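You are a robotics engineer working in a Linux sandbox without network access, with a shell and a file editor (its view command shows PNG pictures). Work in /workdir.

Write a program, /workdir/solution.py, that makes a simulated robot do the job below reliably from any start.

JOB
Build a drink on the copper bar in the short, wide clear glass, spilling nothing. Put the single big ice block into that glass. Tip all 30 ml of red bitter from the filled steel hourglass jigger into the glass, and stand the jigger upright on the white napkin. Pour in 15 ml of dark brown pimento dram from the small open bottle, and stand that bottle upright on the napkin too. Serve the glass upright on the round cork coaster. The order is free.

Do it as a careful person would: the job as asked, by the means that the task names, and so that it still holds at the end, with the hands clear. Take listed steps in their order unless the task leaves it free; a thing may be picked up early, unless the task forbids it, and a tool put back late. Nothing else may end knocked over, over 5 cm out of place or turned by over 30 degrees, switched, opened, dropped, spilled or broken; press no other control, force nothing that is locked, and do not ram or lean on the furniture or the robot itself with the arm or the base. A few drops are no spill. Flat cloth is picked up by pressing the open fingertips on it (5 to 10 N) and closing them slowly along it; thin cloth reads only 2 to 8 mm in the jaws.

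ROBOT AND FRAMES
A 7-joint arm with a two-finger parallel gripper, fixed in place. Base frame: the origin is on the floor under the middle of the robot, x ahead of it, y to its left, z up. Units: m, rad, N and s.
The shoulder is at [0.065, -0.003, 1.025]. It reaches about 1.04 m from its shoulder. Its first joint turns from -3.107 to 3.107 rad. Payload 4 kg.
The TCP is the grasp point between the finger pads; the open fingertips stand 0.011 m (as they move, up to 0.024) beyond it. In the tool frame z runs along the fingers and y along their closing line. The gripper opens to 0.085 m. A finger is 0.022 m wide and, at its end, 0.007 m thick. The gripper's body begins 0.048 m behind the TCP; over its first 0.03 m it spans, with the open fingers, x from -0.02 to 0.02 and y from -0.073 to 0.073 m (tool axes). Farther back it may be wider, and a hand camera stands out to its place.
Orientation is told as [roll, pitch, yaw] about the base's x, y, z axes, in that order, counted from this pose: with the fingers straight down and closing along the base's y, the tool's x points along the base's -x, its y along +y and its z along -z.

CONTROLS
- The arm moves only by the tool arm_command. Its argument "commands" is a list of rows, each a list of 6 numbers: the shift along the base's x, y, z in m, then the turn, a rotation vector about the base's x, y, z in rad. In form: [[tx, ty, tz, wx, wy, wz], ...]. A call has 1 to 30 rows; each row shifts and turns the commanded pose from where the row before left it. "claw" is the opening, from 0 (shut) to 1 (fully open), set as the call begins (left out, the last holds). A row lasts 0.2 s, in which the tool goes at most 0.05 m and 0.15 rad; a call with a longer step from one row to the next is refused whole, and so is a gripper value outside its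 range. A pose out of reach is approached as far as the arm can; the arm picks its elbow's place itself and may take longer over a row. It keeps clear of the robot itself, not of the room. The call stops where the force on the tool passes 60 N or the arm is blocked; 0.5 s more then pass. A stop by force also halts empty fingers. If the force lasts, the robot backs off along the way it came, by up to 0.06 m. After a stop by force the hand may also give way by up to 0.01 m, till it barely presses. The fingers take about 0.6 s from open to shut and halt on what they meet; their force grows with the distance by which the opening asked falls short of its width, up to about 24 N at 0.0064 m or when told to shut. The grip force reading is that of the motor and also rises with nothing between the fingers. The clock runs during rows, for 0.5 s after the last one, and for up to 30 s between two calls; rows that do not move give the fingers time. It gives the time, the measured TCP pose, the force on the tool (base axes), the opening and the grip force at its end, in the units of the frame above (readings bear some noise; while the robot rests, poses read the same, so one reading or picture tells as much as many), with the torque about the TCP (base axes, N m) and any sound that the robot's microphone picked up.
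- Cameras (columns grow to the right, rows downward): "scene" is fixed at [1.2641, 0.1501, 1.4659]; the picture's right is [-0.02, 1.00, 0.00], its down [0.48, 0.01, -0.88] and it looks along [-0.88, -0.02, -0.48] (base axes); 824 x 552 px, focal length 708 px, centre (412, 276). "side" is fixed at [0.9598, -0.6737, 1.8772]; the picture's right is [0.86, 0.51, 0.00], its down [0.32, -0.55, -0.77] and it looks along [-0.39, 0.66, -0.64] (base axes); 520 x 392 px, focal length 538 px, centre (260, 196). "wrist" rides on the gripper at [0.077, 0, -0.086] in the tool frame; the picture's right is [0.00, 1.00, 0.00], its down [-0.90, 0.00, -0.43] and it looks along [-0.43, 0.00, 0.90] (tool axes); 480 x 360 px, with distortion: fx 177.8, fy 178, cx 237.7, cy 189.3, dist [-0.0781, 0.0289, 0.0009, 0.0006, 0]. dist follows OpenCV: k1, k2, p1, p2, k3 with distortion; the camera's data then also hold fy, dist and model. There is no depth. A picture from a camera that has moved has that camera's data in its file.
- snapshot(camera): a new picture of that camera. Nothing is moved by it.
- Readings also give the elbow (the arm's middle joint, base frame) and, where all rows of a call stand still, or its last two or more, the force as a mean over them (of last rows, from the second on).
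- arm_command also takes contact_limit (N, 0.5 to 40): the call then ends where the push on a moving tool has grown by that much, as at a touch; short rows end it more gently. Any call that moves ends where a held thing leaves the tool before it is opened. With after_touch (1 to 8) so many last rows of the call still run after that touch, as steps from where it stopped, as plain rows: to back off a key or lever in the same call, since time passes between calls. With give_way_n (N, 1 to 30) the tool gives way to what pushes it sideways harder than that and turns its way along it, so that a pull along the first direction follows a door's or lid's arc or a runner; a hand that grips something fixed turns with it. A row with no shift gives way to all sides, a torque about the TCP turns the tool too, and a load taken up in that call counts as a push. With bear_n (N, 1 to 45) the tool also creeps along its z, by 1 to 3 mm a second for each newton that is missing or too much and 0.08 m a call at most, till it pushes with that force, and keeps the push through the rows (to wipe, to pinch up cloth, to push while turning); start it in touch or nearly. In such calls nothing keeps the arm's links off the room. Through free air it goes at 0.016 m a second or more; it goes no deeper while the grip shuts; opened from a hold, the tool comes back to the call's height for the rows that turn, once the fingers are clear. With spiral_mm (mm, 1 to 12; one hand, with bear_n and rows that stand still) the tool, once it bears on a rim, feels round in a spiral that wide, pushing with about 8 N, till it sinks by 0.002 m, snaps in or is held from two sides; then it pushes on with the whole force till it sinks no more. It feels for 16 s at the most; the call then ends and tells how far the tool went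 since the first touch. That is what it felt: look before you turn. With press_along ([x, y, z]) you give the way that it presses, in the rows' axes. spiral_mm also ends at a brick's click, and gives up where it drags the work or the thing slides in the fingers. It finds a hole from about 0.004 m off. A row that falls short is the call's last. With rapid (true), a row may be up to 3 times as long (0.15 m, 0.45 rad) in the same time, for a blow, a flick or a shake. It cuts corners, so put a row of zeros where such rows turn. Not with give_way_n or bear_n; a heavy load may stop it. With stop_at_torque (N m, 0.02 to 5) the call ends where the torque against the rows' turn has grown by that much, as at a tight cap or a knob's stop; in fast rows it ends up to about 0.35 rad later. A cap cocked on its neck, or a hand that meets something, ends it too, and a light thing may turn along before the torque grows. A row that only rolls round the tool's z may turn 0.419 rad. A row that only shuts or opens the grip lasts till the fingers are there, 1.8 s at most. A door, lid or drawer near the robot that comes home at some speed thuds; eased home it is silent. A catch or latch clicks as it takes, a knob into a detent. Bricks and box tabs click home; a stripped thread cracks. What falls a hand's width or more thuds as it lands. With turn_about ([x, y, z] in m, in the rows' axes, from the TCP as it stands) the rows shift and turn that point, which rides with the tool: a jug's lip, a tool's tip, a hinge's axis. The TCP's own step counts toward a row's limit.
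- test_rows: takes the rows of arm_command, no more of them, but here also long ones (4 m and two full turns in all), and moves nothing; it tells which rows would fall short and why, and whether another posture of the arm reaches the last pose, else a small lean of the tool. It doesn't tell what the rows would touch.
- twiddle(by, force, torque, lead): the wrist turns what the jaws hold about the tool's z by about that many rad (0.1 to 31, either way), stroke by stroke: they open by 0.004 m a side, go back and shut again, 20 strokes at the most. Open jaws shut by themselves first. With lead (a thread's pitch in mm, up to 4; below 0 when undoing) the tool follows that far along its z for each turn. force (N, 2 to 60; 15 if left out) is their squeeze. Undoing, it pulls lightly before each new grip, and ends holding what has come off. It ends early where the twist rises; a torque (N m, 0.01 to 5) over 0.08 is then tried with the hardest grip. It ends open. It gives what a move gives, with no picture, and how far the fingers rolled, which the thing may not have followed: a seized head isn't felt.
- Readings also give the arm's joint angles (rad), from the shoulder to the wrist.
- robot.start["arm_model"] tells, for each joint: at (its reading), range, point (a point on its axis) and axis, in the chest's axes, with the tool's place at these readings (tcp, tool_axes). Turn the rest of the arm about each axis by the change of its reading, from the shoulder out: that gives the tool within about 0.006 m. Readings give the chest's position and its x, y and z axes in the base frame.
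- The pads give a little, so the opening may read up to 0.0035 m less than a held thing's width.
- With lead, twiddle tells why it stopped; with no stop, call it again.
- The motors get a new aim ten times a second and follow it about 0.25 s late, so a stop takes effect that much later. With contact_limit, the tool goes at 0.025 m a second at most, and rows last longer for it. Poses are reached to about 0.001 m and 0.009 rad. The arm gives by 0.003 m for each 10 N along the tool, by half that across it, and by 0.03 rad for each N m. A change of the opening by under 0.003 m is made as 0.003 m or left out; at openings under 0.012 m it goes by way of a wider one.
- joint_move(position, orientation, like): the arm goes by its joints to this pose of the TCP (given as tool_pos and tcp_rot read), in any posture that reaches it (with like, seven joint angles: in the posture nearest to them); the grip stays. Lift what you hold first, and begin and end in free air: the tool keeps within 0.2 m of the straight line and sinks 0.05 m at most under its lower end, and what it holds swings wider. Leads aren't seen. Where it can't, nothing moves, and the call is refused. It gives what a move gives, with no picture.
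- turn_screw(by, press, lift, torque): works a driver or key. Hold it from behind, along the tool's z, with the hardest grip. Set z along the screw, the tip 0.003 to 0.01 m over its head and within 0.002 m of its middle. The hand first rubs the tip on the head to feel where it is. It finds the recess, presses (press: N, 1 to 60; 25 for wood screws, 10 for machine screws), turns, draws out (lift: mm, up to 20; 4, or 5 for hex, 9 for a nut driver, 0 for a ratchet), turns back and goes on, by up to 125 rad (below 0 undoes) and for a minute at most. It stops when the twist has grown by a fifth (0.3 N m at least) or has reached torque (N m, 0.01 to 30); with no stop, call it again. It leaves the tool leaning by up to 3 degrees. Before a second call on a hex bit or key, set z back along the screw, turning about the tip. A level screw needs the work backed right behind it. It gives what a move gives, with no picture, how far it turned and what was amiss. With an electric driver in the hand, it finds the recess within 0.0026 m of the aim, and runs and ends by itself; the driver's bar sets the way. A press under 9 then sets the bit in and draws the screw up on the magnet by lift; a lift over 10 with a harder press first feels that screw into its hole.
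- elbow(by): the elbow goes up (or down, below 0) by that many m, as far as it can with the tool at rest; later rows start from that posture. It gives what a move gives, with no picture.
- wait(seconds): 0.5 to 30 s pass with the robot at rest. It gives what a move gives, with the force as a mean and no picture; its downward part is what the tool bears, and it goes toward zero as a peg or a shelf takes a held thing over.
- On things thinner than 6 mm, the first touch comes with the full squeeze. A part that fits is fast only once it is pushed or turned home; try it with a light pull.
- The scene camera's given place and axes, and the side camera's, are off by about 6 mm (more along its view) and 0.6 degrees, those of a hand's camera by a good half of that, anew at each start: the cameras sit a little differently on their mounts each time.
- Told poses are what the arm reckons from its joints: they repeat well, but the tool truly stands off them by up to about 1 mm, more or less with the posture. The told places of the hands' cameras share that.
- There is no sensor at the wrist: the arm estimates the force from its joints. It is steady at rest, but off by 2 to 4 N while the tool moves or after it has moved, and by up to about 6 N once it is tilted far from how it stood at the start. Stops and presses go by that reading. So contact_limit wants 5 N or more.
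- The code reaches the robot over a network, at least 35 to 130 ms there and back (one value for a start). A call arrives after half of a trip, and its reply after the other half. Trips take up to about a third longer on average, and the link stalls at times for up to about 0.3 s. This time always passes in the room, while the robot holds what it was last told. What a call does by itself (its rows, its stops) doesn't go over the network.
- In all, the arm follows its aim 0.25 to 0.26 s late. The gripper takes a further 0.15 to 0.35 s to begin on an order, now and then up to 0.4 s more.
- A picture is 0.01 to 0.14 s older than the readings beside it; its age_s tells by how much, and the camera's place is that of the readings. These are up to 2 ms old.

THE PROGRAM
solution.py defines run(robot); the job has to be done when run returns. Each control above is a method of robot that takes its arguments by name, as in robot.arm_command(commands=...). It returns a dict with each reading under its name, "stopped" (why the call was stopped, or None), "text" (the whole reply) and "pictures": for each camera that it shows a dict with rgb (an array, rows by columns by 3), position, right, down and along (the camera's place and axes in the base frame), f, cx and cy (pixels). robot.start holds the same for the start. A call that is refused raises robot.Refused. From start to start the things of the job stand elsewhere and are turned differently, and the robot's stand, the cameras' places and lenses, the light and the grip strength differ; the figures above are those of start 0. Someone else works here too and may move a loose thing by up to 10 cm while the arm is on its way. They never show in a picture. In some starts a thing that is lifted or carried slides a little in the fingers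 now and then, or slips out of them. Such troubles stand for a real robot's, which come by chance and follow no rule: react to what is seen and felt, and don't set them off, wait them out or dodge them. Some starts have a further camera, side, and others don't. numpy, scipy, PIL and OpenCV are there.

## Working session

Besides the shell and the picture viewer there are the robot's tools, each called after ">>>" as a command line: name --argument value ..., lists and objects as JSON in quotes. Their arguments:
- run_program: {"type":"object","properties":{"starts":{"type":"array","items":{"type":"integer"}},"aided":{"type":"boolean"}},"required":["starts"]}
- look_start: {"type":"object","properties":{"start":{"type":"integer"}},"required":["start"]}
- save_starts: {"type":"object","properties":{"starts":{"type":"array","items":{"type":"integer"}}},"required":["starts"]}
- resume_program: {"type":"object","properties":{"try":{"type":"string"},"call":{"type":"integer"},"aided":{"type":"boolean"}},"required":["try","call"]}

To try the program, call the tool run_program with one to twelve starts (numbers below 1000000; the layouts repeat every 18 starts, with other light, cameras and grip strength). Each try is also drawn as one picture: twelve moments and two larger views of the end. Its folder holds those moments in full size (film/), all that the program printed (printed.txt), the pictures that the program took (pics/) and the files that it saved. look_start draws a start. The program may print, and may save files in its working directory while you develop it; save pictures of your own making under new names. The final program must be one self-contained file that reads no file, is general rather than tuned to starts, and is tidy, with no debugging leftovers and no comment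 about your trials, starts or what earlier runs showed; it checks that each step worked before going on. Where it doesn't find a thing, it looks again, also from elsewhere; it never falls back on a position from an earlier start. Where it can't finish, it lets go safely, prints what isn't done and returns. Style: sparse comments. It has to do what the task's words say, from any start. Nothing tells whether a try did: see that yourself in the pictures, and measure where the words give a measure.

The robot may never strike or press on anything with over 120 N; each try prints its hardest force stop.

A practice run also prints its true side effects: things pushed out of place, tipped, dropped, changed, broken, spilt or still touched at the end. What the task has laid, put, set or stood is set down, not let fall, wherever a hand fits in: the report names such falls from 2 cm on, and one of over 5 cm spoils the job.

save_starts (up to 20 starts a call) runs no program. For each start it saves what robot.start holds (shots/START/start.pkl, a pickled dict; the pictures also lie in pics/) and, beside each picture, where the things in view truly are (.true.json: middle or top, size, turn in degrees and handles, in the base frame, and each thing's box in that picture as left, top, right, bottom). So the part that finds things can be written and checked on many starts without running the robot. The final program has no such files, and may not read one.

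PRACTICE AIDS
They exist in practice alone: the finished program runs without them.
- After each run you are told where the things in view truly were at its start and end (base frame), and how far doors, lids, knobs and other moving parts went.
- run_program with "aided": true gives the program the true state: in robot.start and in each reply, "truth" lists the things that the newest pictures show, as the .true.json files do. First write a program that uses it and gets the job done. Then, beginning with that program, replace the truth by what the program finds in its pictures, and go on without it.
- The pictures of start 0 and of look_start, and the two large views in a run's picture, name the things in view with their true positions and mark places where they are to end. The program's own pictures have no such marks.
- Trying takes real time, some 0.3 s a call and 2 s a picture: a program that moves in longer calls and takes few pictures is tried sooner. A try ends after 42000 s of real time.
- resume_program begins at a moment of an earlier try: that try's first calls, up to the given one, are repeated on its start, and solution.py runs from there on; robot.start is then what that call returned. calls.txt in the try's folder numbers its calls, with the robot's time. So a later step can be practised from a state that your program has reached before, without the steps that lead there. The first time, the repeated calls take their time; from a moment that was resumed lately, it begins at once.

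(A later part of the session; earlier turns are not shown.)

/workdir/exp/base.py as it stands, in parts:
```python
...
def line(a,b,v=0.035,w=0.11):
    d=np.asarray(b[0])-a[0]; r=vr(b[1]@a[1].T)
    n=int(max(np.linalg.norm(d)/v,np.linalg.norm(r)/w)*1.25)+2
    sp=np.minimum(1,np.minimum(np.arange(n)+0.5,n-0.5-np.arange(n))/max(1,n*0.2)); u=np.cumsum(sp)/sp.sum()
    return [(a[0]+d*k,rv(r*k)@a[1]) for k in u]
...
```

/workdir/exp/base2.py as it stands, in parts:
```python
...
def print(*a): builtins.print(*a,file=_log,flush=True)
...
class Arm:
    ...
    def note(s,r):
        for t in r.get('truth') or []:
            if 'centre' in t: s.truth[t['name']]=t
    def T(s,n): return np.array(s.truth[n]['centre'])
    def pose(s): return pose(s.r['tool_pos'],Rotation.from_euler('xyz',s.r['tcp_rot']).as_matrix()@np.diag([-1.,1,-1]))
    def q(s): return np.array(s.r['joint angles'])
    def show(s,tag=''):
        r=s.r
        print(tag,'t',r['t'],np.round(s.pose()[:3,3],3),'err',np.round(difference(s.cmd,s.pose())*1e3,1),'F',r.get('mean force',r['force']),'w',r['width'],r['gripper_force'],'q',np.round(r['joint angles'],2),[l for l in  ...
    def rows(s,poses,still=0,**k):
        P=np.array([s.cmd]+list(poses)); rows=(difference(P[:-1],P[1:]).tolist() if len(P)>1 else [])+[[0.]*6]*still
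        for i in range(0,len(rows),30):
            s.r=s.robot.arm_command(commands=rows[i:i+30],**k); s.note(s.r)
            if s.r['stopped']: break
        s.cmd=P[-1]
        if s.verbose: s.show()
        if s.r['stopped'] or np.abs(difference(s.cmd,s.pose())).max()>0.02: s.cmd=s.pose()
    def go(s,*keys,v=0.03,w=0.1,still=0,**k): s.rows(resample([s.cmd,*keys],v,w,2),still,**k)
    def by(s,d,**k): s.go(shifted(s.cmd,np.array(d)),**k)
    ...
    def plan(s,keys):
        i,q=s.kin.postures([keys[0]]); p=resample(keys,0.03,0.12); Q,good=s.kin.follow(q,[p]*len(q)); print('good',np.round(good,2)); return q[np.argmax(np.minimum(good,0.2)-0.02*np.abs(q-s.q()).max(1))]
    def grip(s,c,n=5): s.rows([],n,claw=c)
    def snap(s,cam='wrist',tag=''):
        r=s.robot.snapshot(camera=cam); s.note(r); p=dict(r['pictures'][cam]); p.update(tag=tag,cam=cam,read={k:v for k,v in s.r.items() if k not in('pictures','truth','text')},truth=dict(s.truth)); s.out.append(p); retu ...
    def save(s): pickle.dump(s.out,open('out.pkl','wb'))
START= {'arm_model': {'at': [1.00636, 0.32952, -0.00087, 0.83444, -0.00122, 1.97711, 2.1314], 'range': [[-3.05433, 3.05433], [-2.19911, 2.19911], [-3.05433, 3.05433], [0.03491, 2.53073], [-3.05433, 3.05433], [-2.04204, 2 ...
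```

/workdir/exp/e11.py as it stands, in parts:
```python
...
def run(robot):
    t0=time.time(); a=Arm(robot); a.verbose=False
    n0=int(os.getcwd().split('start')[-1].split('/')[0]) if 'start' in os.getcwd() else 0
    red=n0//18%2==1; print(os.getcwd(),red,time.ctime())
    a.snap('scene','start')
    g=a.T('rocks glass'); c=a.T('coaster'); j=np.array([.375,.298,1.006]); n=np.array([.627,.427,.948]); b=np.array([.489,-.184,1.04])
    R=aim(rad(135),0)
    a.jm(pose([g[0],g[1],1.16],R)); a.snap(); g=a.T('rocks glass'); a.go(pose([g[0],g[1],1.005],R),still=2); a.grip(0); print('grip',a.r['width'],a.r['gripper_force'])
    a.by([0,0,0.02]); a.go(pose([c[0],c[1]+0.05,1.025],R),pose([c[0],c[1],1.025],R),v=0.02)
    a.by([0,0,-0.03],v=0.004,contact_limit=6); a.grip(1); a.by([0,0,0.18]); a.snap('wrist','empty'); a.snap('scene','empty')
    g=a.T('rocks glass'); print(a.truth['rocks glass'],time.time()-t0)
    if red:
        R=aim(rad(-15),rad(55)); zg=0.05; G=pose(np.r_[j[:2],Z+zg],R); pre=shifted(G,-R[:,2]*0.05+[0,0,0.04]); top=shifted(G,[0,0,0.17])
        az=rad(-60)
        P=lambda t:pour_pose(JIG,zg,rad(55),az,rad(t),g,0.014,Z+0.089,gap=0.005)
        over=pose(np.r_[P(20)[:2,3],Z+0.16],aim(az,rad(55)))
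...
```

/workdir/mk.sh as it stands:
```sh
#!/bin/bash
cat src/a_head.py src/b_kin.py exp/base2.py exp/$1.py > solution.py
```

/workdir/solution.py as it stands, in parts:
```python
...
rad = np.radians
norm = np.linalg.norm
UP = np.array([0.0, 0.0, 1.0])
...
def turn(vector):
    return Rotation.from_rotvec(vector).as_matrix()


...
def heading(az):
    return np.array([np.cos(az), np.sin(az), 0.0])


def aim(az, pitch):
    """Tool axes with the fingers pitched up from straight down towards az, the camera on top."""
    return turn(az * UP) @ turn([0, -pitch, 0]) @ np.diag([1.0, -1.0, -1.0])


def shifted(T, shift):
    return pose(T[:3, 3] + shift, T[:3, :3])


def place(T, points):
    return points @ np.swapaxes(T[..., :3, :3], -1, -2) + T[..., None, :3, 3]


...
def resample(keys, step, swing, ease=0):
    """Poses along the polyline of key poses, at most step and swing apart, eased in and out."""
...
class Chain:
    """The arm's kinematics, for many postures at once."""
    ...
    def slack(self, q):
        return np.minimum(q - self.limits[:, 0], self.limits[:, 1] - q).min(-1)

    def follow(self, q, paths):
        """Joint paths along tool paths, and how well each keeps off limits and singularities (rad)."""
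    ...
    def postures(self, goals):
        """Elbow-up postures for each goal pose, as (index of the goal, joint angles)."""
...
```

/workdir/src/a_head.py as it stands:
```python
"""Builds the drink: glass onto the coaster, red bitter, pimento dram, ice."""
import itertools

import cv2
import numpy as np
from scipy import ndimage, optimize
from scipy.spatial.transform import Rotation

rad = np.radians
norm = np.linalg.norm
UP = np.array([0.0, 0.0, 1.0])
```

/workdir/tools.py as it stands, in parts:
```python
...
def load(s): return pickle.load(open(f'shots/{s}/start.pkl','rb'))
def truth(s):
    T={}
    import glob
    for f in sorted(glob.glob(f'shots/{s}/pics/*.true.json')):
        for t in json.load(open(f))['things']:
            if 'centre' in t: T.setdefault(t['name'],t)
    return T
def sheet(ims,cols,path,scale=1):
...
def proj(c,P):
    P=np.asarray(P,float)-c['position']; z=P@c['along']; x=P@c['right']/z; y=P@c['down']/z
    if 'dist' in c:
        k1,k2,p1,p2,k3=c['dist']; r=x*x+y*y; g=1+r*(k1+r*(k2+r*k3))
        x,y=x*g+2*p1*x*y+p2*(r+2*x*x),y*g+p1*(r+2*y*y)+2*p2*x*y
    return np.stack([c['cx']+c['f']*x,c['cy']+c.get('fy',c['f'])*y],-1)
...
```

View /workdir/runs/016_start36/film.png

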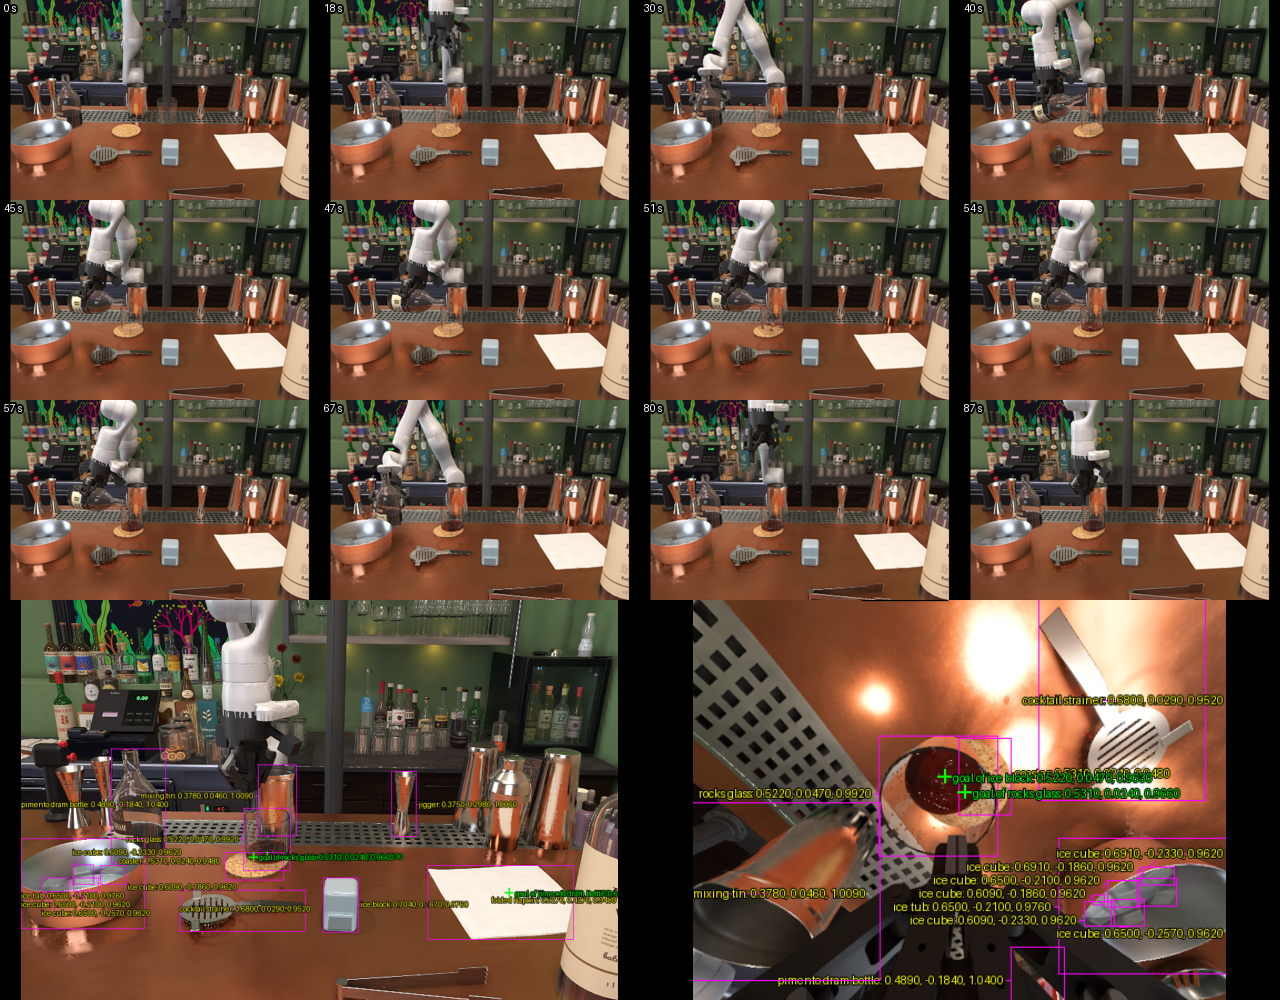

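```bash
cd /workdir; tail -8 runs/016_start36/calls.txt; cat > /tmp/c.py <<'E'
import sys; sys.path.insert(0,'/workdir')
from tools import *
np.set_printoptions(precision=3,suppress=True)
O=pickle.load(open('runs/016_start36/out.pkl','rb'))
S=[o for o in O if o['cam']=='scene']; W=[o for o in O if o['cam']=='wrist']
g=np.array([.521,.02,0.963+0.007])
for o in W[-3:]: print(o['tag'],{k:v for k,v in o['read'].items() if k in('t','tool_pos','width','gripper_force','stopped','force','sound')})
ims=[]
for o in S[-17:-1]:
    u,v=proj(o,g).astype(int); im=cv2.resize(o['rgb'][v-80:v+28,u-42:u+38],None,fx=2.4,fy=2.4,interpolation=cv2.INTER_CUBIC); cv2.putText(im,str(o['tag'])[:5],(5,20),0,0.6,(0,255,0),2); ims.append(im)
sheet(ims,8,'v/a.png')
ims=[]
for o in W[-18:-4]:
    im=cv2.resize(o['rgb'][:150,190:300],None,fx=2,fy=2,interpolation=cv2.INTER_CUBIC); cv2.putText(im,str(o['tag'])[:5],(5,20),0,0.6,(0,255,0),2); ims.append(im)
sheet(ims,7,'v/b.png')
sheet([o['rgb'] for o in W[-3:]],3,'v/s0.png')
E
python /tmp/c.py
```

```text
96 80.5 s snapshot
97 80.6 s snapshot
98 83.4 s arm_command
99 85.4 s arm_command
100 85.5 s snapshot
101 86.7 s arm_command
102 86.7 s snapshot
103 86.8 s snapshot
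final {'stopped': None, 't': 80.5, 'tool_pos': [0.5207, 0.0186, 1.1999], 'force': [0.8, 1.4, 1.3], 'width': 0.0852, 'gripper_force': 0.2}
held {'stopped': 'stopped in row 3: the held thing left the tool; the commanded pose is now the measured one', 't': 85.4, 'tool_pos': [0.5201, 0.0194, 1.0157], 'force': [1.0, -0.9, 3.9], 'width': 0.0607, 'gripper_force': 12.8}
dumped {'stopped': 'stopped in row 3: the held thing left the tool; the commanded pose is now the measured one', 't': 86.7, 'tool_pos': [0.5203, 0.02, 1.0655], 'force': [-0.1, 1.1, -1.7], 'width': 0.0, 'gripper_force': 26.2}
```

View /workdir/v/a.png

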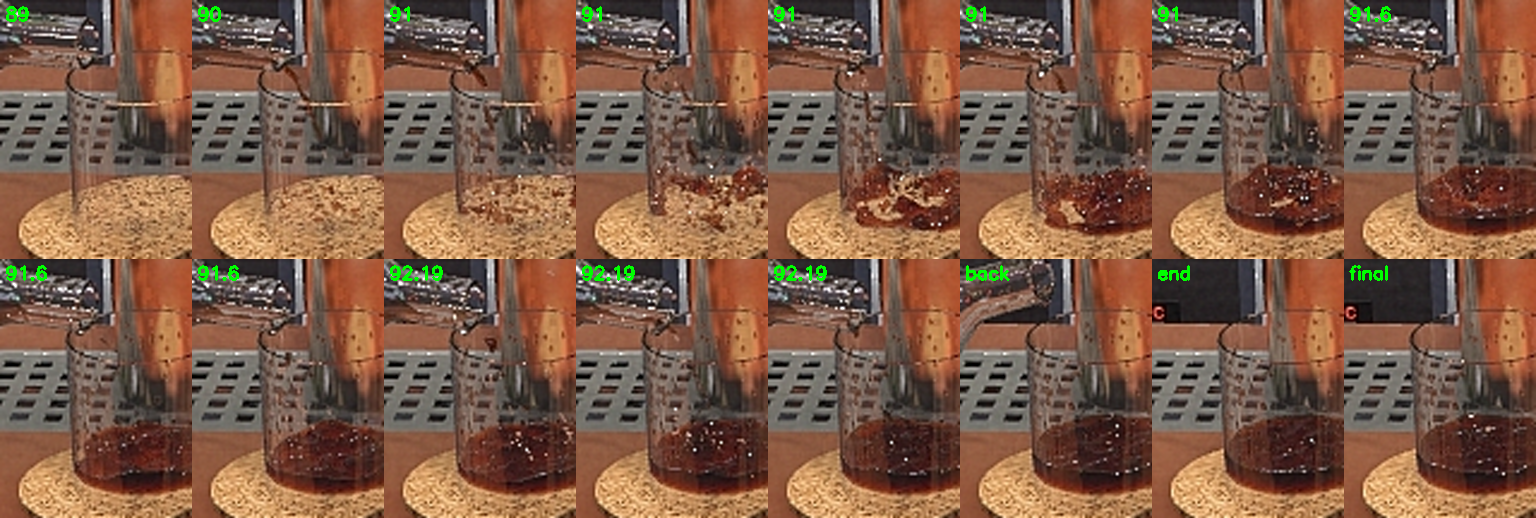

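View /workdir/v/b.png

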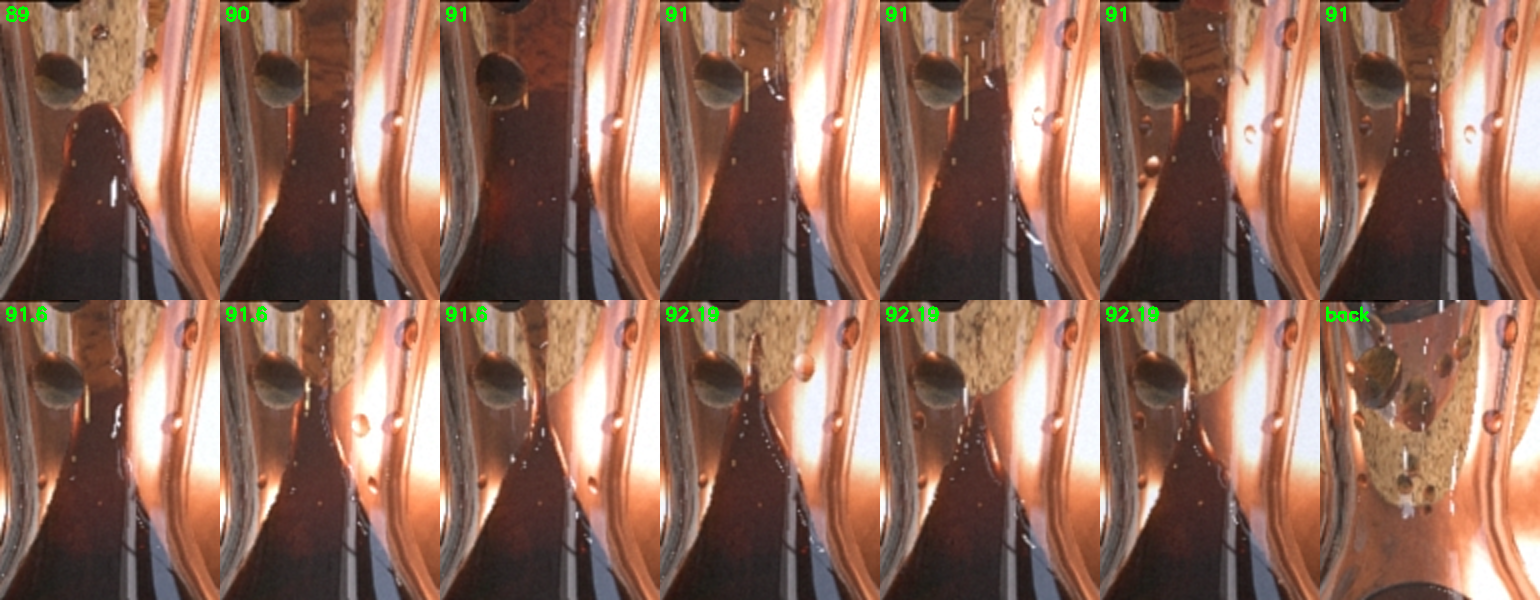

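View /workdir/v/s0.png

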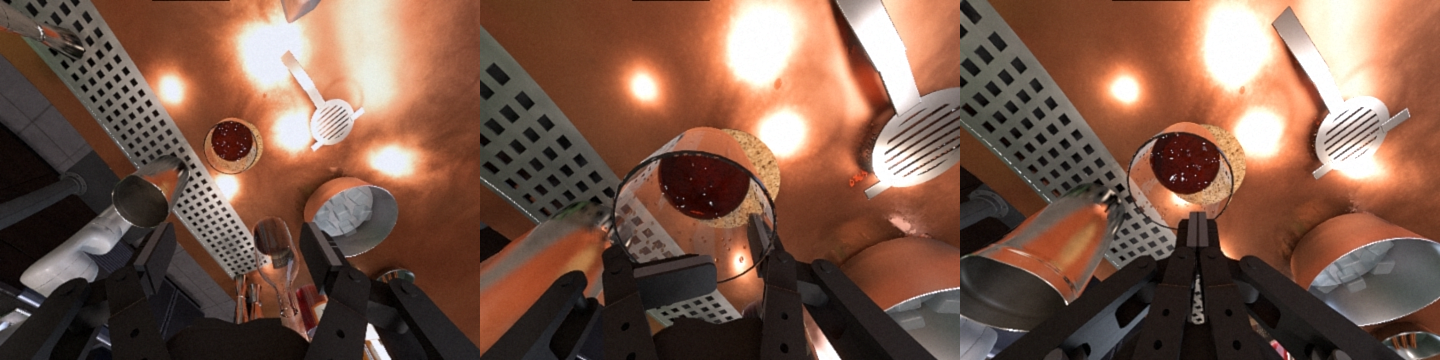

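```bash
cd /workdir; cat > /tmp/c.py <<'E'
import sys; sys.path.insert(0,'/workdir')
from tools import *
O=pickle.load(open('runs/016_start36/out.pkl','rb'))
for o in O[-8:]: print(o['tag'],o['cam'],o['read']['t'],o['truth']['rocks glass'],o['truth']['coaster']['centre'])
O=pickle.load(open('runs/016_start54/out.pkl','rb'))
for o in O: print(o['tag'],o['cam'],o['read']['t'],o['truth']['pimento dram bottle'])
S=[o for o in O if o['cam']=='scene']
sheet([S[2]['rgb'],S[3]['rgb']],2,'v/a.png')
E
python /tmp/c.py; cat runs/016_start54/calls.txt | sed -n 20,30p
```

```text
back wrist 61.0 {'name': 'rocks glass', 'centre': [0.522, 0.042, 0.992], 'size': [0.077, 0.075, 0.083], 'yaw': 90.0, 'tilt': 0, 'foot_top_z': [0.951, 1.034]} [0.52, 0.025, 0.948]
end scene 67.2 {'name': 'rocks glass', 'centre': [0.522, 0.042, 0.992], 'size': [0.077, 0.075, 0.083], 'yaw': 90.0, 'tilt': 0, 'foot_top_z': [0.951, 1.034]} [0.52, 0.025, 0.948]
end wrist 67.2 {'name': 'rocks glass', 'centre': [0.522, 0.042, 0.992], 'size': [0.077, 0.075, 0.083], 'yaw': 90.0, 'tilt': 0, 'foot_top_z': [0.951, 1.034]} [0.52, 0.025, 0.948]
final wrist 80.5 {'name': 'rocks glass', 'centre': [0.522, 0.042, 0.992], 'size': [0.077, 0.075, 0.083], 'yaw': 90.0, 'tilt': 0, 'foot_top_z': [0.951, 1.034]} [0.52, 0.025, 0.948]
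final scene 80.5 {'name': 'rocks glass', 'centre': [0.522, 0.042, 0.992], 'size': [0.077, 0.075, 0.083], 'yaw': 90.0, 'tilt': 0, 'foot_top_z': [0.951, 1.034]} [0.52, 0.025, 0.948]
held wrist 85.4 {'name': 'rocks glass', 'centre': [0.523, 0.046, 0.993], 'size': [0.077, 0.075, 0.083], 'yaw': 102.0, 'tilt': 0, 'foot_top_z': [0.951, 1.034]} [0.531, 0.024, 0.948]
dumped wrist 86.7 {'name': 'rocks glass', 'centre': [0.522, 0.047, 0.992], 'size': [0.077, 0.075, 0.083], 'yaw': 104.0, 'tilt': 0, 'foot_top_z': [0.951, 1.034]} [0.531, 0.024, 0.948]
dumped scene 86.7 {'name': 'rocks glass', 'centre': [0.522, 0.047, 0.992], 'size': [0.077, 0.075, 0.083], 'yaw': 104.0, 'tilt': 0, 'foot_top_z': [0.951, 1.034]} [0.531, 0.024, 0.948]
start scene 0.0 {'name': 'pimento dram bottle', 'centre': [0.489, -0.184, 1.04], 'size': [0.082, 0.082, 0.19], 'yaw': 33.0, 'tilt': 0, 'foot_top_z': [0.945, 1.135]}
 wrist 4.2 {'name': 'pimento dram bottle', 'centre': [0.489, -0.184, 1.04], 'size': [0.082, 0.082, 0.19], 'yaw': 33.0, 'tilt': 0, 'foot_top_z': [0.945, 1.135]}
empty wrist 19.4 {'name': 'pimento dram bottle', 'centre': [0.489, -0.184, 1.04], 'size': [0.082, 0.082, 0.19], 'yaw': 33.0, 'tilt': 0, 'foot_top_z': [0.945, 1.135]}
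empty scene 19.4 {'name': 'pimento dram bottle', 'centre': [0.489, -0.184, 1.04], 'size': [0.082, 0.082, 0.19], 'yaw': 33.0, 'tilt': 0, 'foot_top_z': [0.945, 1.135]}
red scene 49.7 {'name': 'pimento dram bottle', 'centre': [0.489, -0.184, 1.04], 'size': [0.082, 0.082, 0.19], 'yaw': 33.0, 'tilt': 0, 'foot_top_z': [0.945, 1.135]}
red wrist 49.7 {'name': 'pimento dram bottle', 'centre': [0.489, -0.184, 1.04], 'size': [0.082, 0.082, 0.19], 'yaw': 33.0, 'tilt': 0, 'foot_top_z': [0.945, 1.135]}
grip scene 79.8 {'name': 'pimento dram bottle', 'centre': [0.4, -0.255, 1.04], 'size': [0.082, 0.082, 0.19], 'yaw': 28.0, 'tilt': 0, 'foot_top_z': [0.945, 1.135]}
grip wrist 79.8 {'name': 'pimento dram bottle', 'centre': [0.4, -0.255, 1.04], 'size': [0.082, 0.082, 0.19], 'yaw': 28.0, 'tilt': 0, 'foot_top_z': [0.945, 1.135]}
20 scene 81.5 {'name': 'pimento dram bottle', 'centre': [0.399, -0.255, 1.04], 'size': [0.082, 0.082, 0.19], 'yaw': 27.0, 'tilt': 0, 'foot_top_z': [0.945, 1.136]}
20 wrist 81.5 {'name': 'pimento dram bottle', 'centre': [0.399, -0.255, 1.04], 'size': [0.082, 0.082, 0.19], 'yaw': 27.0, 'tilt': 0, 'foot_top_z': [0.945, 1.136]}
20 49.9 s snapshot
21 56.7 s arm_command
22 58.7 s arm_command
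23 61.1 s arm_command
24 62.8 s arm_command
25 64.8 s arm_command
26 73.8 s joint_move
27 75.4 s arm_command
28 77.4 s arm_command
29 79.8 s arm_command
30 79.8 s snapshot
```

View /workdir/v/a.png

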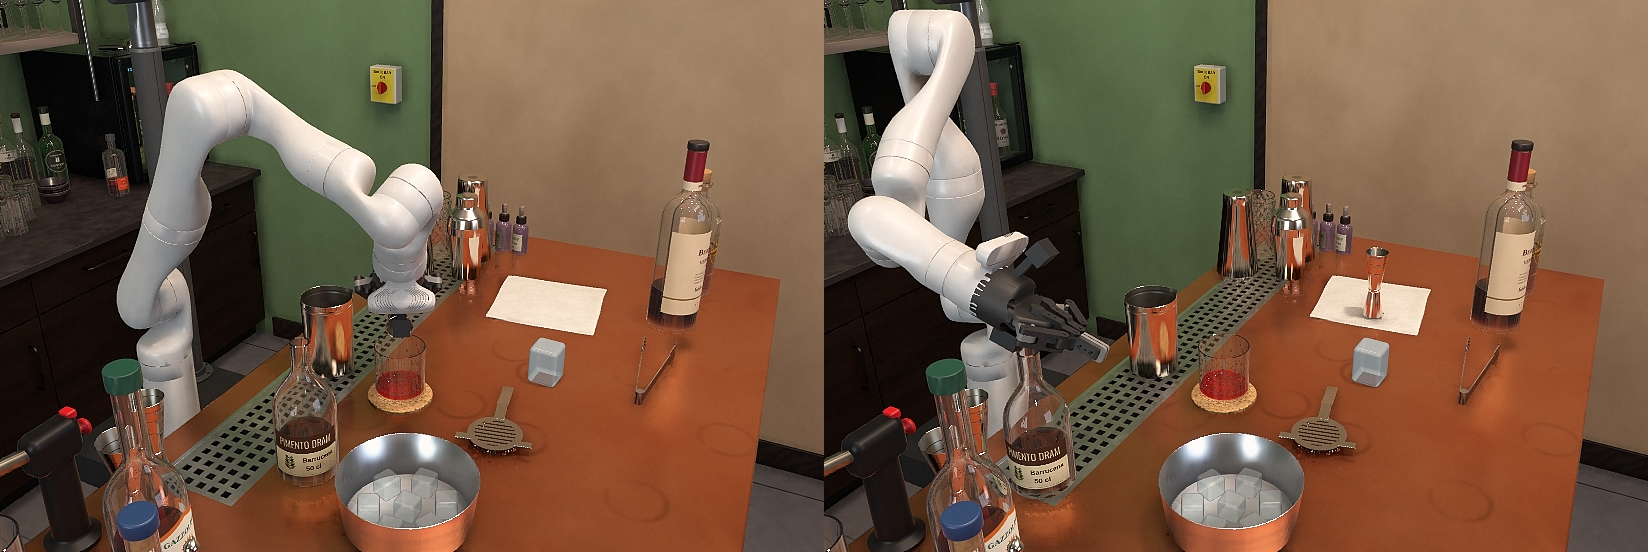

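```bash
cd /workdir; cat > /tmp/c.py <<'E'
import sys; sys.path.insert(0,'/workdir')
from tools import *
O=pickle.load(open('runs/016_start36/out.pkl','rb'))
S=[o for o in O if o['cam']=='scene']
g=np.array([.522,.042,0.963+0.007])
ims=[]
for o in [S[i] for i in (-17,-13,-12,-11,-10,-8,-6,-2)]:
    u,v=proj(o,g).astype(int); im=cv2.resize(o['rgb'][v-25:v+28,u-36:u+36],None,fx=5.5,fy=5.5,interpolation=cv2.INTER_CUBIC); im=(255*(im/255.)**0.75).astype(np.uint8); cv2.putText(im,str(o['tag'])[:5],(5,20),0,0.6,(0,255,0),2)
    for y in range(0,53,5): cv2.line(im,(0,int(y*5.5)),(15,int(y*5.5)),(0,255,0),1)
    ims.append(im)
sheet(ims,4,'v/a.png')
o=S[-2]; print(proj(o,g+[0,0,0.01])-proj(o,g),proj(o,g+[0,0.01,0])-proj(o,g),proj(o,g+[0.0365,0,0])-proj(o,g-[0.0365,0,0]))
E
python /tmp/c.py
```

```text
[-0.29122479 -7.35595247] [8.0449514  0.04051895] [-6.73570106 25.16119032]
```

View /workdir/v/a.png

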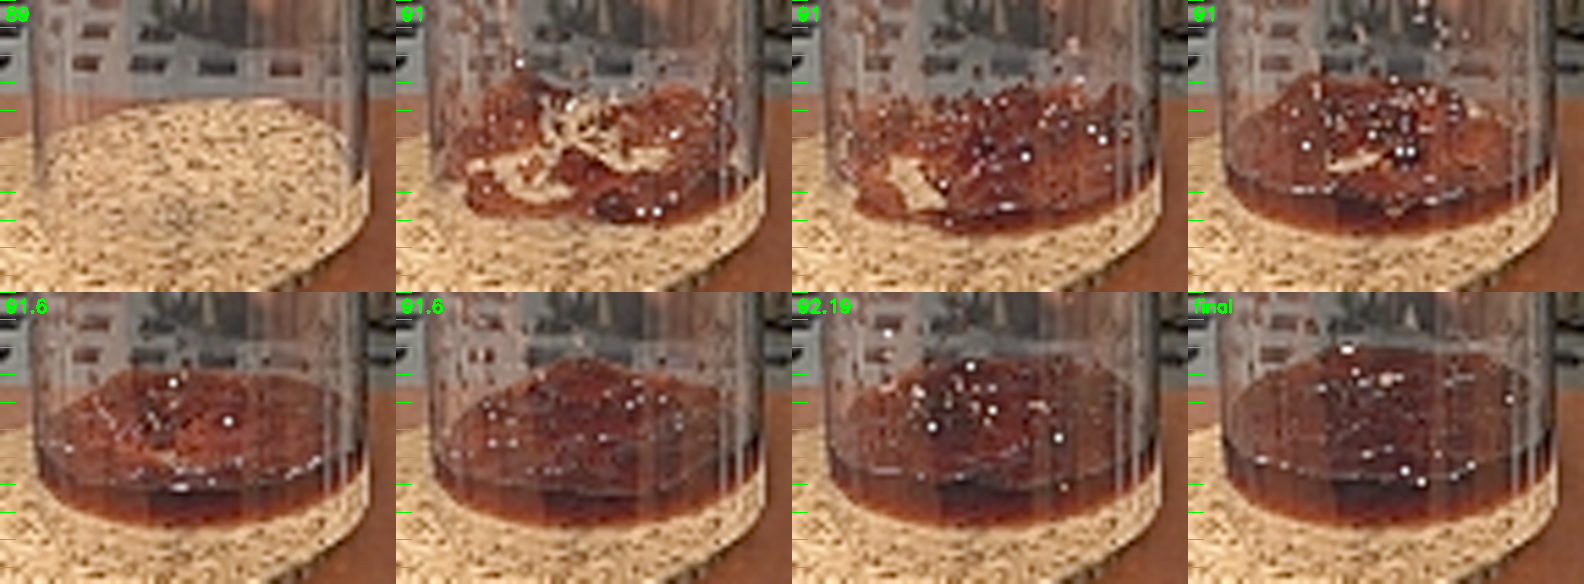

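```bash
cd /workdir; cat >> exp/base2.py <<'E'
import time, os
def start_no(): return int(os.getcwd().split('start')[-1].split('/')[0])
def project(c,P):
    P=np.asarray(P,float)-c['position']; z=P@c['along']; x=P@c['right']/z; y=P@c['down']/z
    if 'dist' in c:
        k1,k2,p1,p2,k3=c['dist']; r=x*x+y*y; g=1+r*(k1+r*(k2+r*k3))
        x,y=x*g+2*p1*x*y+p2*(r+2*x*x),y*g+p1*(r+2*y*y)+2*p2*x*y
    return np.stack([c['cx']+c['f']*x,c['cy']+c.get('fy',c['f'])*y],-1)
def tilted(prof,hold,az,beta,t,g,back,rim,gap=0.006,floor=0.015):
    """hold: tool pose in the thing's frame (hand azimuth 0)"""
    u=heading(az); H,rl=prof[-1]
    back=max(back,(H+0.01)*0.93+back-H*np.sin(min(t,np.pi/2))-rl*np.cos(min(t,np.pi/2)))
    z=np.linspace(0,H,60); r=np.interp(z,*prof.T)
    x=(z-H)*np.sin(t)+(r-rl)*np.cos(t)-back; h=(z-H)*np.cos(t)-(r-rl)*np.sin(t)
    lift=max((rim+gap-h-3*np.maximum(0,-0.038-gap-x)).max(),Z+floor-h.min())
    R=turn(az*UP)@turn([0,t,0])
    return pose(np.r_[g[:2],lift]-u*back-R@[rl,0,H],R@turn(beta*UP))@hold
def jm(s,T,like=None):
    i,q=s.kin.postures([T]); q=q[np.argsort(np.abs(q-s.q()).sum(1)*0.2-np.minimum(s.kin.slack(q),0.3)*3+(q[:,5]<0)*3)]
    for l in ([] if like is None else [like])+list(q):
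        try: s.r=s.robot.joint_move(position=T[:3,3].tolist(),orientation=Rotation.from_matrix(T[:3,:3]@np.diag([-1.,1,-1])).as_euler('xyz').tolist(),like=l.tolist())
        except s.robot.Refused as e: print('refused',np.round(l,2),e); continue
        s.note(s.r); s.cmd=T; s.show('jm'); return
    raise SystemExit
Arm.jm=jm
E
cat > exp/e12.py <<'E'
LIN=(np.arange(256)/255.)**2.2
def gauge(p,g):
    xx,yy=np.mgrid[-.031:.031:.001,-.031:.031:.001]; m=xx**2+yy**2<.031**2
    P=np.r_[g[:2],Z+0.02]+np.stack([xx[m],yy[m],0*xx[m]],1); uv=project(p,P).round().astype(int)
    ok=(uv[:,1]>4)&(uv[:,1]<355)&(uv[:,0]>=0)&(uv[:,0]<480)&(np.abs(uv[:,0]-238)>48)
    return np.log(LIN[p['rgb'][uv[ok,1],uv[ok,0]]]+1e-3).mean(0),ok.mean()
def run(robot):
    t0=time.time(); a=Arm(robot); a.verbose=False; k=start_no()//18
    stop=[0.25,0.45,0.65,0.85,1.05,1.25][k%6]; print('stop',stop)
    a.snap('scene','start')
    g=a.T('rocks glass'); R=aim(rad(135),0)
    a.jm(pose([g[0],g[1],1.19],R))
    for _ in range(3):
        a.snap(); g=a.T('rocks glass'); T=pose([g[0],g[1],1.07],R)
        if norm(T[:3,3]-a.cmd[:3,3])<0.003: break
        a.go(pose([g[0],g[1],max(1.07,a.cmd[2,3])],R),T)
    a.go(pose([g[0],g[1],1.005],R),still=2); a.grip(0); print('grip',a.r['width'],a.r['gripper_force']); a.snap(); c=a.T('coaster')
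    a.by([0,0,0.02]); a.go(pose([c[0],c[1]+0.05,1.025],R),pose([c[0],c[1],1.025],R),v=0.02); a.snap(); c=a.T('coaster'); a.go(pose([c[0],c[1],1.025],R))
    a.by([0,0,-0.03],v=0.004,contact_limit=6); a.grip(1); a.by([0,0,0.2]); a.snap('wrist','empty'); a.snap('scene','empty')
    g=a.T('rocks glass'); print(a.truth['rocks glass'],time.time()-t0)
    al=rad(70); ga=rad(14); zg=0.068; hold=pose([-0.004,0,zg],aim(0,al)); az=rad(75); beta=rad(-42)
    b=np.array([.489,-.184,1.04])
    def keys(b):
        G=pose(np.r_[b[:2],Z],turn(ga*UP))@hold; pre=shifted(G,-G[:3,2]*0.056); return G,pre,shifted(pre,[0,0,0.19])
    G,pre,top=keys(b); up=shifted(G,[0,0,0.02])
    P=lambda t:tilted(BOT,hold,az,beta,rad(t),g,-0.006,Z+0.089)
    q=a.plan([top,pre,G,up]+[P(t) for t in (0,20,40,60,80,94)])
    a.jm(top,q); a.snap()
    if norm(a.T('pimento dram bottle')-b)>0.003: print('bottle moved',a.T('pimento dram bottle')); return
    a.go(pre,still=1); a.snap('wrist','pre')
    if norm(a.T('pimento dram bottle')-b)>0.003: print('bottle moved',a.T('pimento dram bottle')); return
    a.go(G,v=0.008,still=2); a.grip(0)
    def rep(tag,sc=False):
        if sc: a.snap('scene',tag)
        p=a.snap('wrist',tag); col,part=gauge(p,g)
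        t=a.truth['pimento dram bottle']; T=a.pose(); print(tag,a.r['t'],round(time.time()-t0),np.round(T[:3,:3].T@(a.T('pimento dram bottle')-T[:3,3])*1e3,1),t['tilt'],a.r['width'],np.round(col,2),round(part,2),a.r['stopped']); a.save()
        if a.r['stopped']: raise SystemExit
        return col[0]
    rep('grip'); a.go(up,P(0),v=0.02,w=0.07); rep(0); g=a.T('rocks glass')
    a.go(*[P(t) for t in np.arange(2,65,2)],w=0.08); rep(64,True); g=a.T('rocks glass')
    a.go(*[P(t) for t in np.arange(65,85,1)],w=0.05); c0=rep(84); t=84; last=0
    for n in range(45):
        if last<0.04: t+=1.0 if t<87 else 0.6; a.rows([P(t)])
        elif still>=3: t+=0.6; a.rows([P(t)]); still=0
        else: a.robot.wait(seconds=0.5)
        A=c0-rep(round(t,1))
        if A<0.02: c0-=A*0.7
        still=still+1 if n and A-last<0.06 and last>=0.04 else 0
        last=A
        if A>stop or t>99: break
    a.rows([P(t-3),P(t-8),P(t-14),P(t-20),P(68),P(64)]); rep('back',True); a.rows([],5); rep('settled',True)
    a.go(*[P(t) for t in np.arange(62,-1,-2)],up,shifted(G,[0,0,0.01]),w=0.12)
    a.by([0,0,-0.02],v=0.004,contact_limit=8); a.grip(1); a.go(pre,v=0.015); a.go(top)
    R=aim(rad(60),0); T=pose([g[0],g[1],1.2],R); e=[.7,.1,1.3]
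    keys=[T,pose([g[0],g[1],1.011],R),T,pose(e,aim(rad(60),rad(60))),pose(e,aim(rad(60),rad(122)))]
    a.jm(T,a.plan(keys)); a.snap('wrist','final'); a.snap('scene','final'); g=a.T('rocks glass')
    a.go(pose([g[0],g[1],1.08],R)); a.snap('wrist','near'); g=a.T('rocks glass')
    a.go(pose([g[0],g[1],1.08],R),pose([g[0],g[1],1.011],R),still=2); a.grip(0); a.snap('wrist','held'); a.save()
    a.go(*keys[2:],v=0.04,w=0.14,still=10); a.show(); a.snap('wrist','dumped'); print(a.r['t'],time.time()-t0,time.ctime())
    a.save()
E
./mk.sh e12; cat > /tmp/chk.py <<'E'
import sys; sys.path.insert(0,'/workdir')
import os; os.chdir('/tmp')
from solution import *
import builtins
from tools import *
pr=builtins.print
k=Chain(START); g=np.array([.52,.02]); b=np.array([.489,-.184])
al=rad(70); ga=rad(14); zg=0.068; hold=pose([-0.004,0,zg],aim(0,al)); az=rad(75); beta=rad(-42)
G=pose(np.r_[b[:2],Z],turn(ga*UP))@hold; pre=shifted(G,-G[:3,2]*0.056); top=shifted(pre,[0,0,.19]); up=shifted(G,[0,0,.02])
P=lambda t:tilted(BOT,hold,az,beta,rad(t),g,-0.006,Z+0.089)
keys=[top,pre,G,up]+[P(t) for t in (0,20,40,60,80,94)]
i,q=k.postures([keys[0]]); p=resample(keys,0.03,0.12); Q,good=k.follow(q,[p]*len(q)); pr(np.round(good,2))
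for t in (0,10,20,30,40,50,60,64,70,75,80,85,90,95):
    T=P(t); O=T@np.linalg.inv(hold); 
    cam=dict(position=place(T,np.array([[.077,0,-.086]]))[0],right=T[:3,1],down=T[:3,:3]@[-.903,0,-.43],along=T[:3,:3]@[-.43,0,.903],f=177.8,cx=237.7,cy=189.3,dist=[-.0781,.0289,0,0,0])
    pr(t,O[:3,3],place(O,np.array([[0,0,.19]]))[0],T[:3,3]-.31*T[:3,2],project(cam,np.r_[g,Z+.02]),project(cam,O[:3,3]+O[:3,2]*.16))
R=aim(rad(60),0); T=pose([g[0],g[1],1.2],R); e=[.7,.1,1.3]
keys=[T,pose([g[0],g[1],1.011],R),T,pose(e,aim(rad(60),rad(60))),pose(e,aim(rad(60),rad(122)))]
i,q=k.postures([keys[0]]); p=resample(keys,0.03,0.12); Q,good=k.follow(q,[p]*len(q)); pr(np.round(good,2))
E
python /tmp/chk.py
```

```text
[-1.   -1.    0.22 -1.    0.13 -1.23 -1.15 -0.18 -1.17 -0.28]
0 [ 0.4734 -0.1539  0.96  ] [ 0.4734 -0.1539  1.15  ] [ 0.2257 -0.3147  1.134 ] [154.2512 174.4237] [237.7     64.4999]
10 [ 0.4734 -0.1539  0.9671] [ 0.482  -0.122   1.1542] [ 0.2344 -0.2823  1.1766] [149.1228 161.5989] [237.7     64.4999]
20 [ 0.4734 -0.1539  0.974 ] [ 0.4902 -0.0911  1.1526] [ 0.2446 -0.2444  1.2126] [144.2075 147.8569] [237.7     64.4999]
30 [ 0.4734 -0.1539  0.9805] [ 0.498  -0.0621  1.145 ] [ 0.2559 -0.2023  1.2409] [139.555  132.8204] [237.7     64.4999]
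40 [ 0.4734 -0.1539  0.9864] [ 0.505  -0.0359  1.1319] [ 0.268  -0.1571  1.2607] [135.3202 116.0223] [237.7     64.4999]
50 [ 0.4734 -0.1539  0.9914] [ 0.5111 -0.0133  1.1135] [ 0.2805 -0.1102  1.2714] [131.841   96.8507] [237.7     64.4999]
60 [ 0.4734 -0.1539  0.9955] [0.516  0.0051 1.0905] [ 0.2932 -0.0631  1.2726] [129.8059  74.4417] [237.7     64.4999]
64 [ 0.4734 -0.1539  0.9969] [0.5176 0.0111 1.0801] [ 0.2981 -0.0446  1.2704] [129.6766  64.2978] [237.7     64.4999]
70 [ 0.4734 -0.1539  1.0115] [0.5196 0.0186 1.0765] [ 0.3054 -0.0173  1.2772] [127.2585  54.6628] [237.7     64.4999]
75 [ 0.4732 -0.1547  1.0252] [0.5207 0.0225 1.0743] [0.3111 0.0039 1.2822] [123.1554  42.733 ] [237.7     64.4999]
80 [ 0.4725 -0.1571  1.0357] [0.521  0.0236 1.0687] [0.3162 0.0228 1.2821] [117.1927  21.7268] [237.7     64.4999]
85 [ 0.4723 -0.1581  1.0458] [0.5213 0.0247 1.0623] [0.3213 0.042  1.2796] [110.9171  -2.394 ] [237.7     64.4999]
90 [ 0.4724 -0.1577  1.0582] [0.5216 0.0258 1.0582] [0.3266 0.0615 1.2776] [102.4115 -29.9693] [237.7     64.4999]
95 [ 0.4729 -0.1559  1.0704] [0.5218 0.0269 1.0539] [0.3318 0.0811 1.2739] [ 91.564  -64.3891] [237.7     64.4999]
[ 0.16  0.15  0.13  0.16  0.15  0.09 -0.63]
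```

```bash
cd /workdir; python - <<'E'
s=open('exp/e12.py').read()
s=s.replace("al=rad(70); ga=rad(14); zg=0.068; hold=pose([-0.004,0,zg],aim(0,al))","al=rad(70 if k%12<6 else 77); ga=rad(14); zg=0.068; hold=pose([-0.004,0,zg],aim(0,al))")
s=s.replace("for t in (0,20,40,60,80,94)","for t in (30,40,60,80,94)").replace("up=shifted(G,[0,0,0.02])","up=shifted(G,[0,0,0.03])")
s=s.replace("a.go(up,P(0),v=0.02,w=0.07); rep(0)","a.go(up,P(30),v=0.02,w=0.08); rep(30)").replace("np.arange(2,65,2)","np.arange(32,65,2)").replace("np.arange(62,-1,-2)","np.arange(62,29,-2)")
open('exp/e12.py','w').write(s)
s=open('/tmp/chk.py').read()
s=s.replace("(0,20,40,60,80,94)","(30,40,60,80,94)").replace("rad(70)","rad(float(sys.argv[1]))").replace("[0,0,.02]","[0,0,.03]").replace("(0,10,20,30,40,50,60,64,70,75,80,85,90,95)","(64,90)")
open('/tmp/chk.py','w').write(s)
E
./mk.sh e12; python /tmp/chk.py 70; python /tmp/chk.py 77
```

```text
[-1.   -1.    0.22 -1.    0.12 -1.23 -1.15 -0.18 -1.17 -0.28]
64 [ 0.4734 -0.1539  0.9969] [0.5176 0.0111 1.0801] [ 0.2981 -0.0446  1.2704] [129.6766  64.2978] [237.7     64.4999]
90 [ 0.4724 -0.1577  1.0582] [0.5216 0.0258 1.0582] [0.3266 0.0615 1.2776] [102.4115 -29.9693] [237.7     64.4999]
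[ 0.16  0.15  0.13  0.16  0.15  0.09 -0.63]
[-1.   -1.    0.09 -1.    0.13 -1.04 -1.04  0.16 -1.04  0.  ]
64 [ 0.4734 -0.1539  0.9969] [0.5176 0.0111 1.0801] [ 0.2818 -0.0776  1.2617] [141.0647  78.9556] [237.7     62.0655]
90 [ 0.4724 -0.1577  1.0582] [0.5216 0.0258 1.0582] [0.3102 0.0283 1.2856] [128.094    6.6921] [237.7     62.0655]
[ 0.16  0.15  0.13  0.16  0.15  0.09 -0.63]
```

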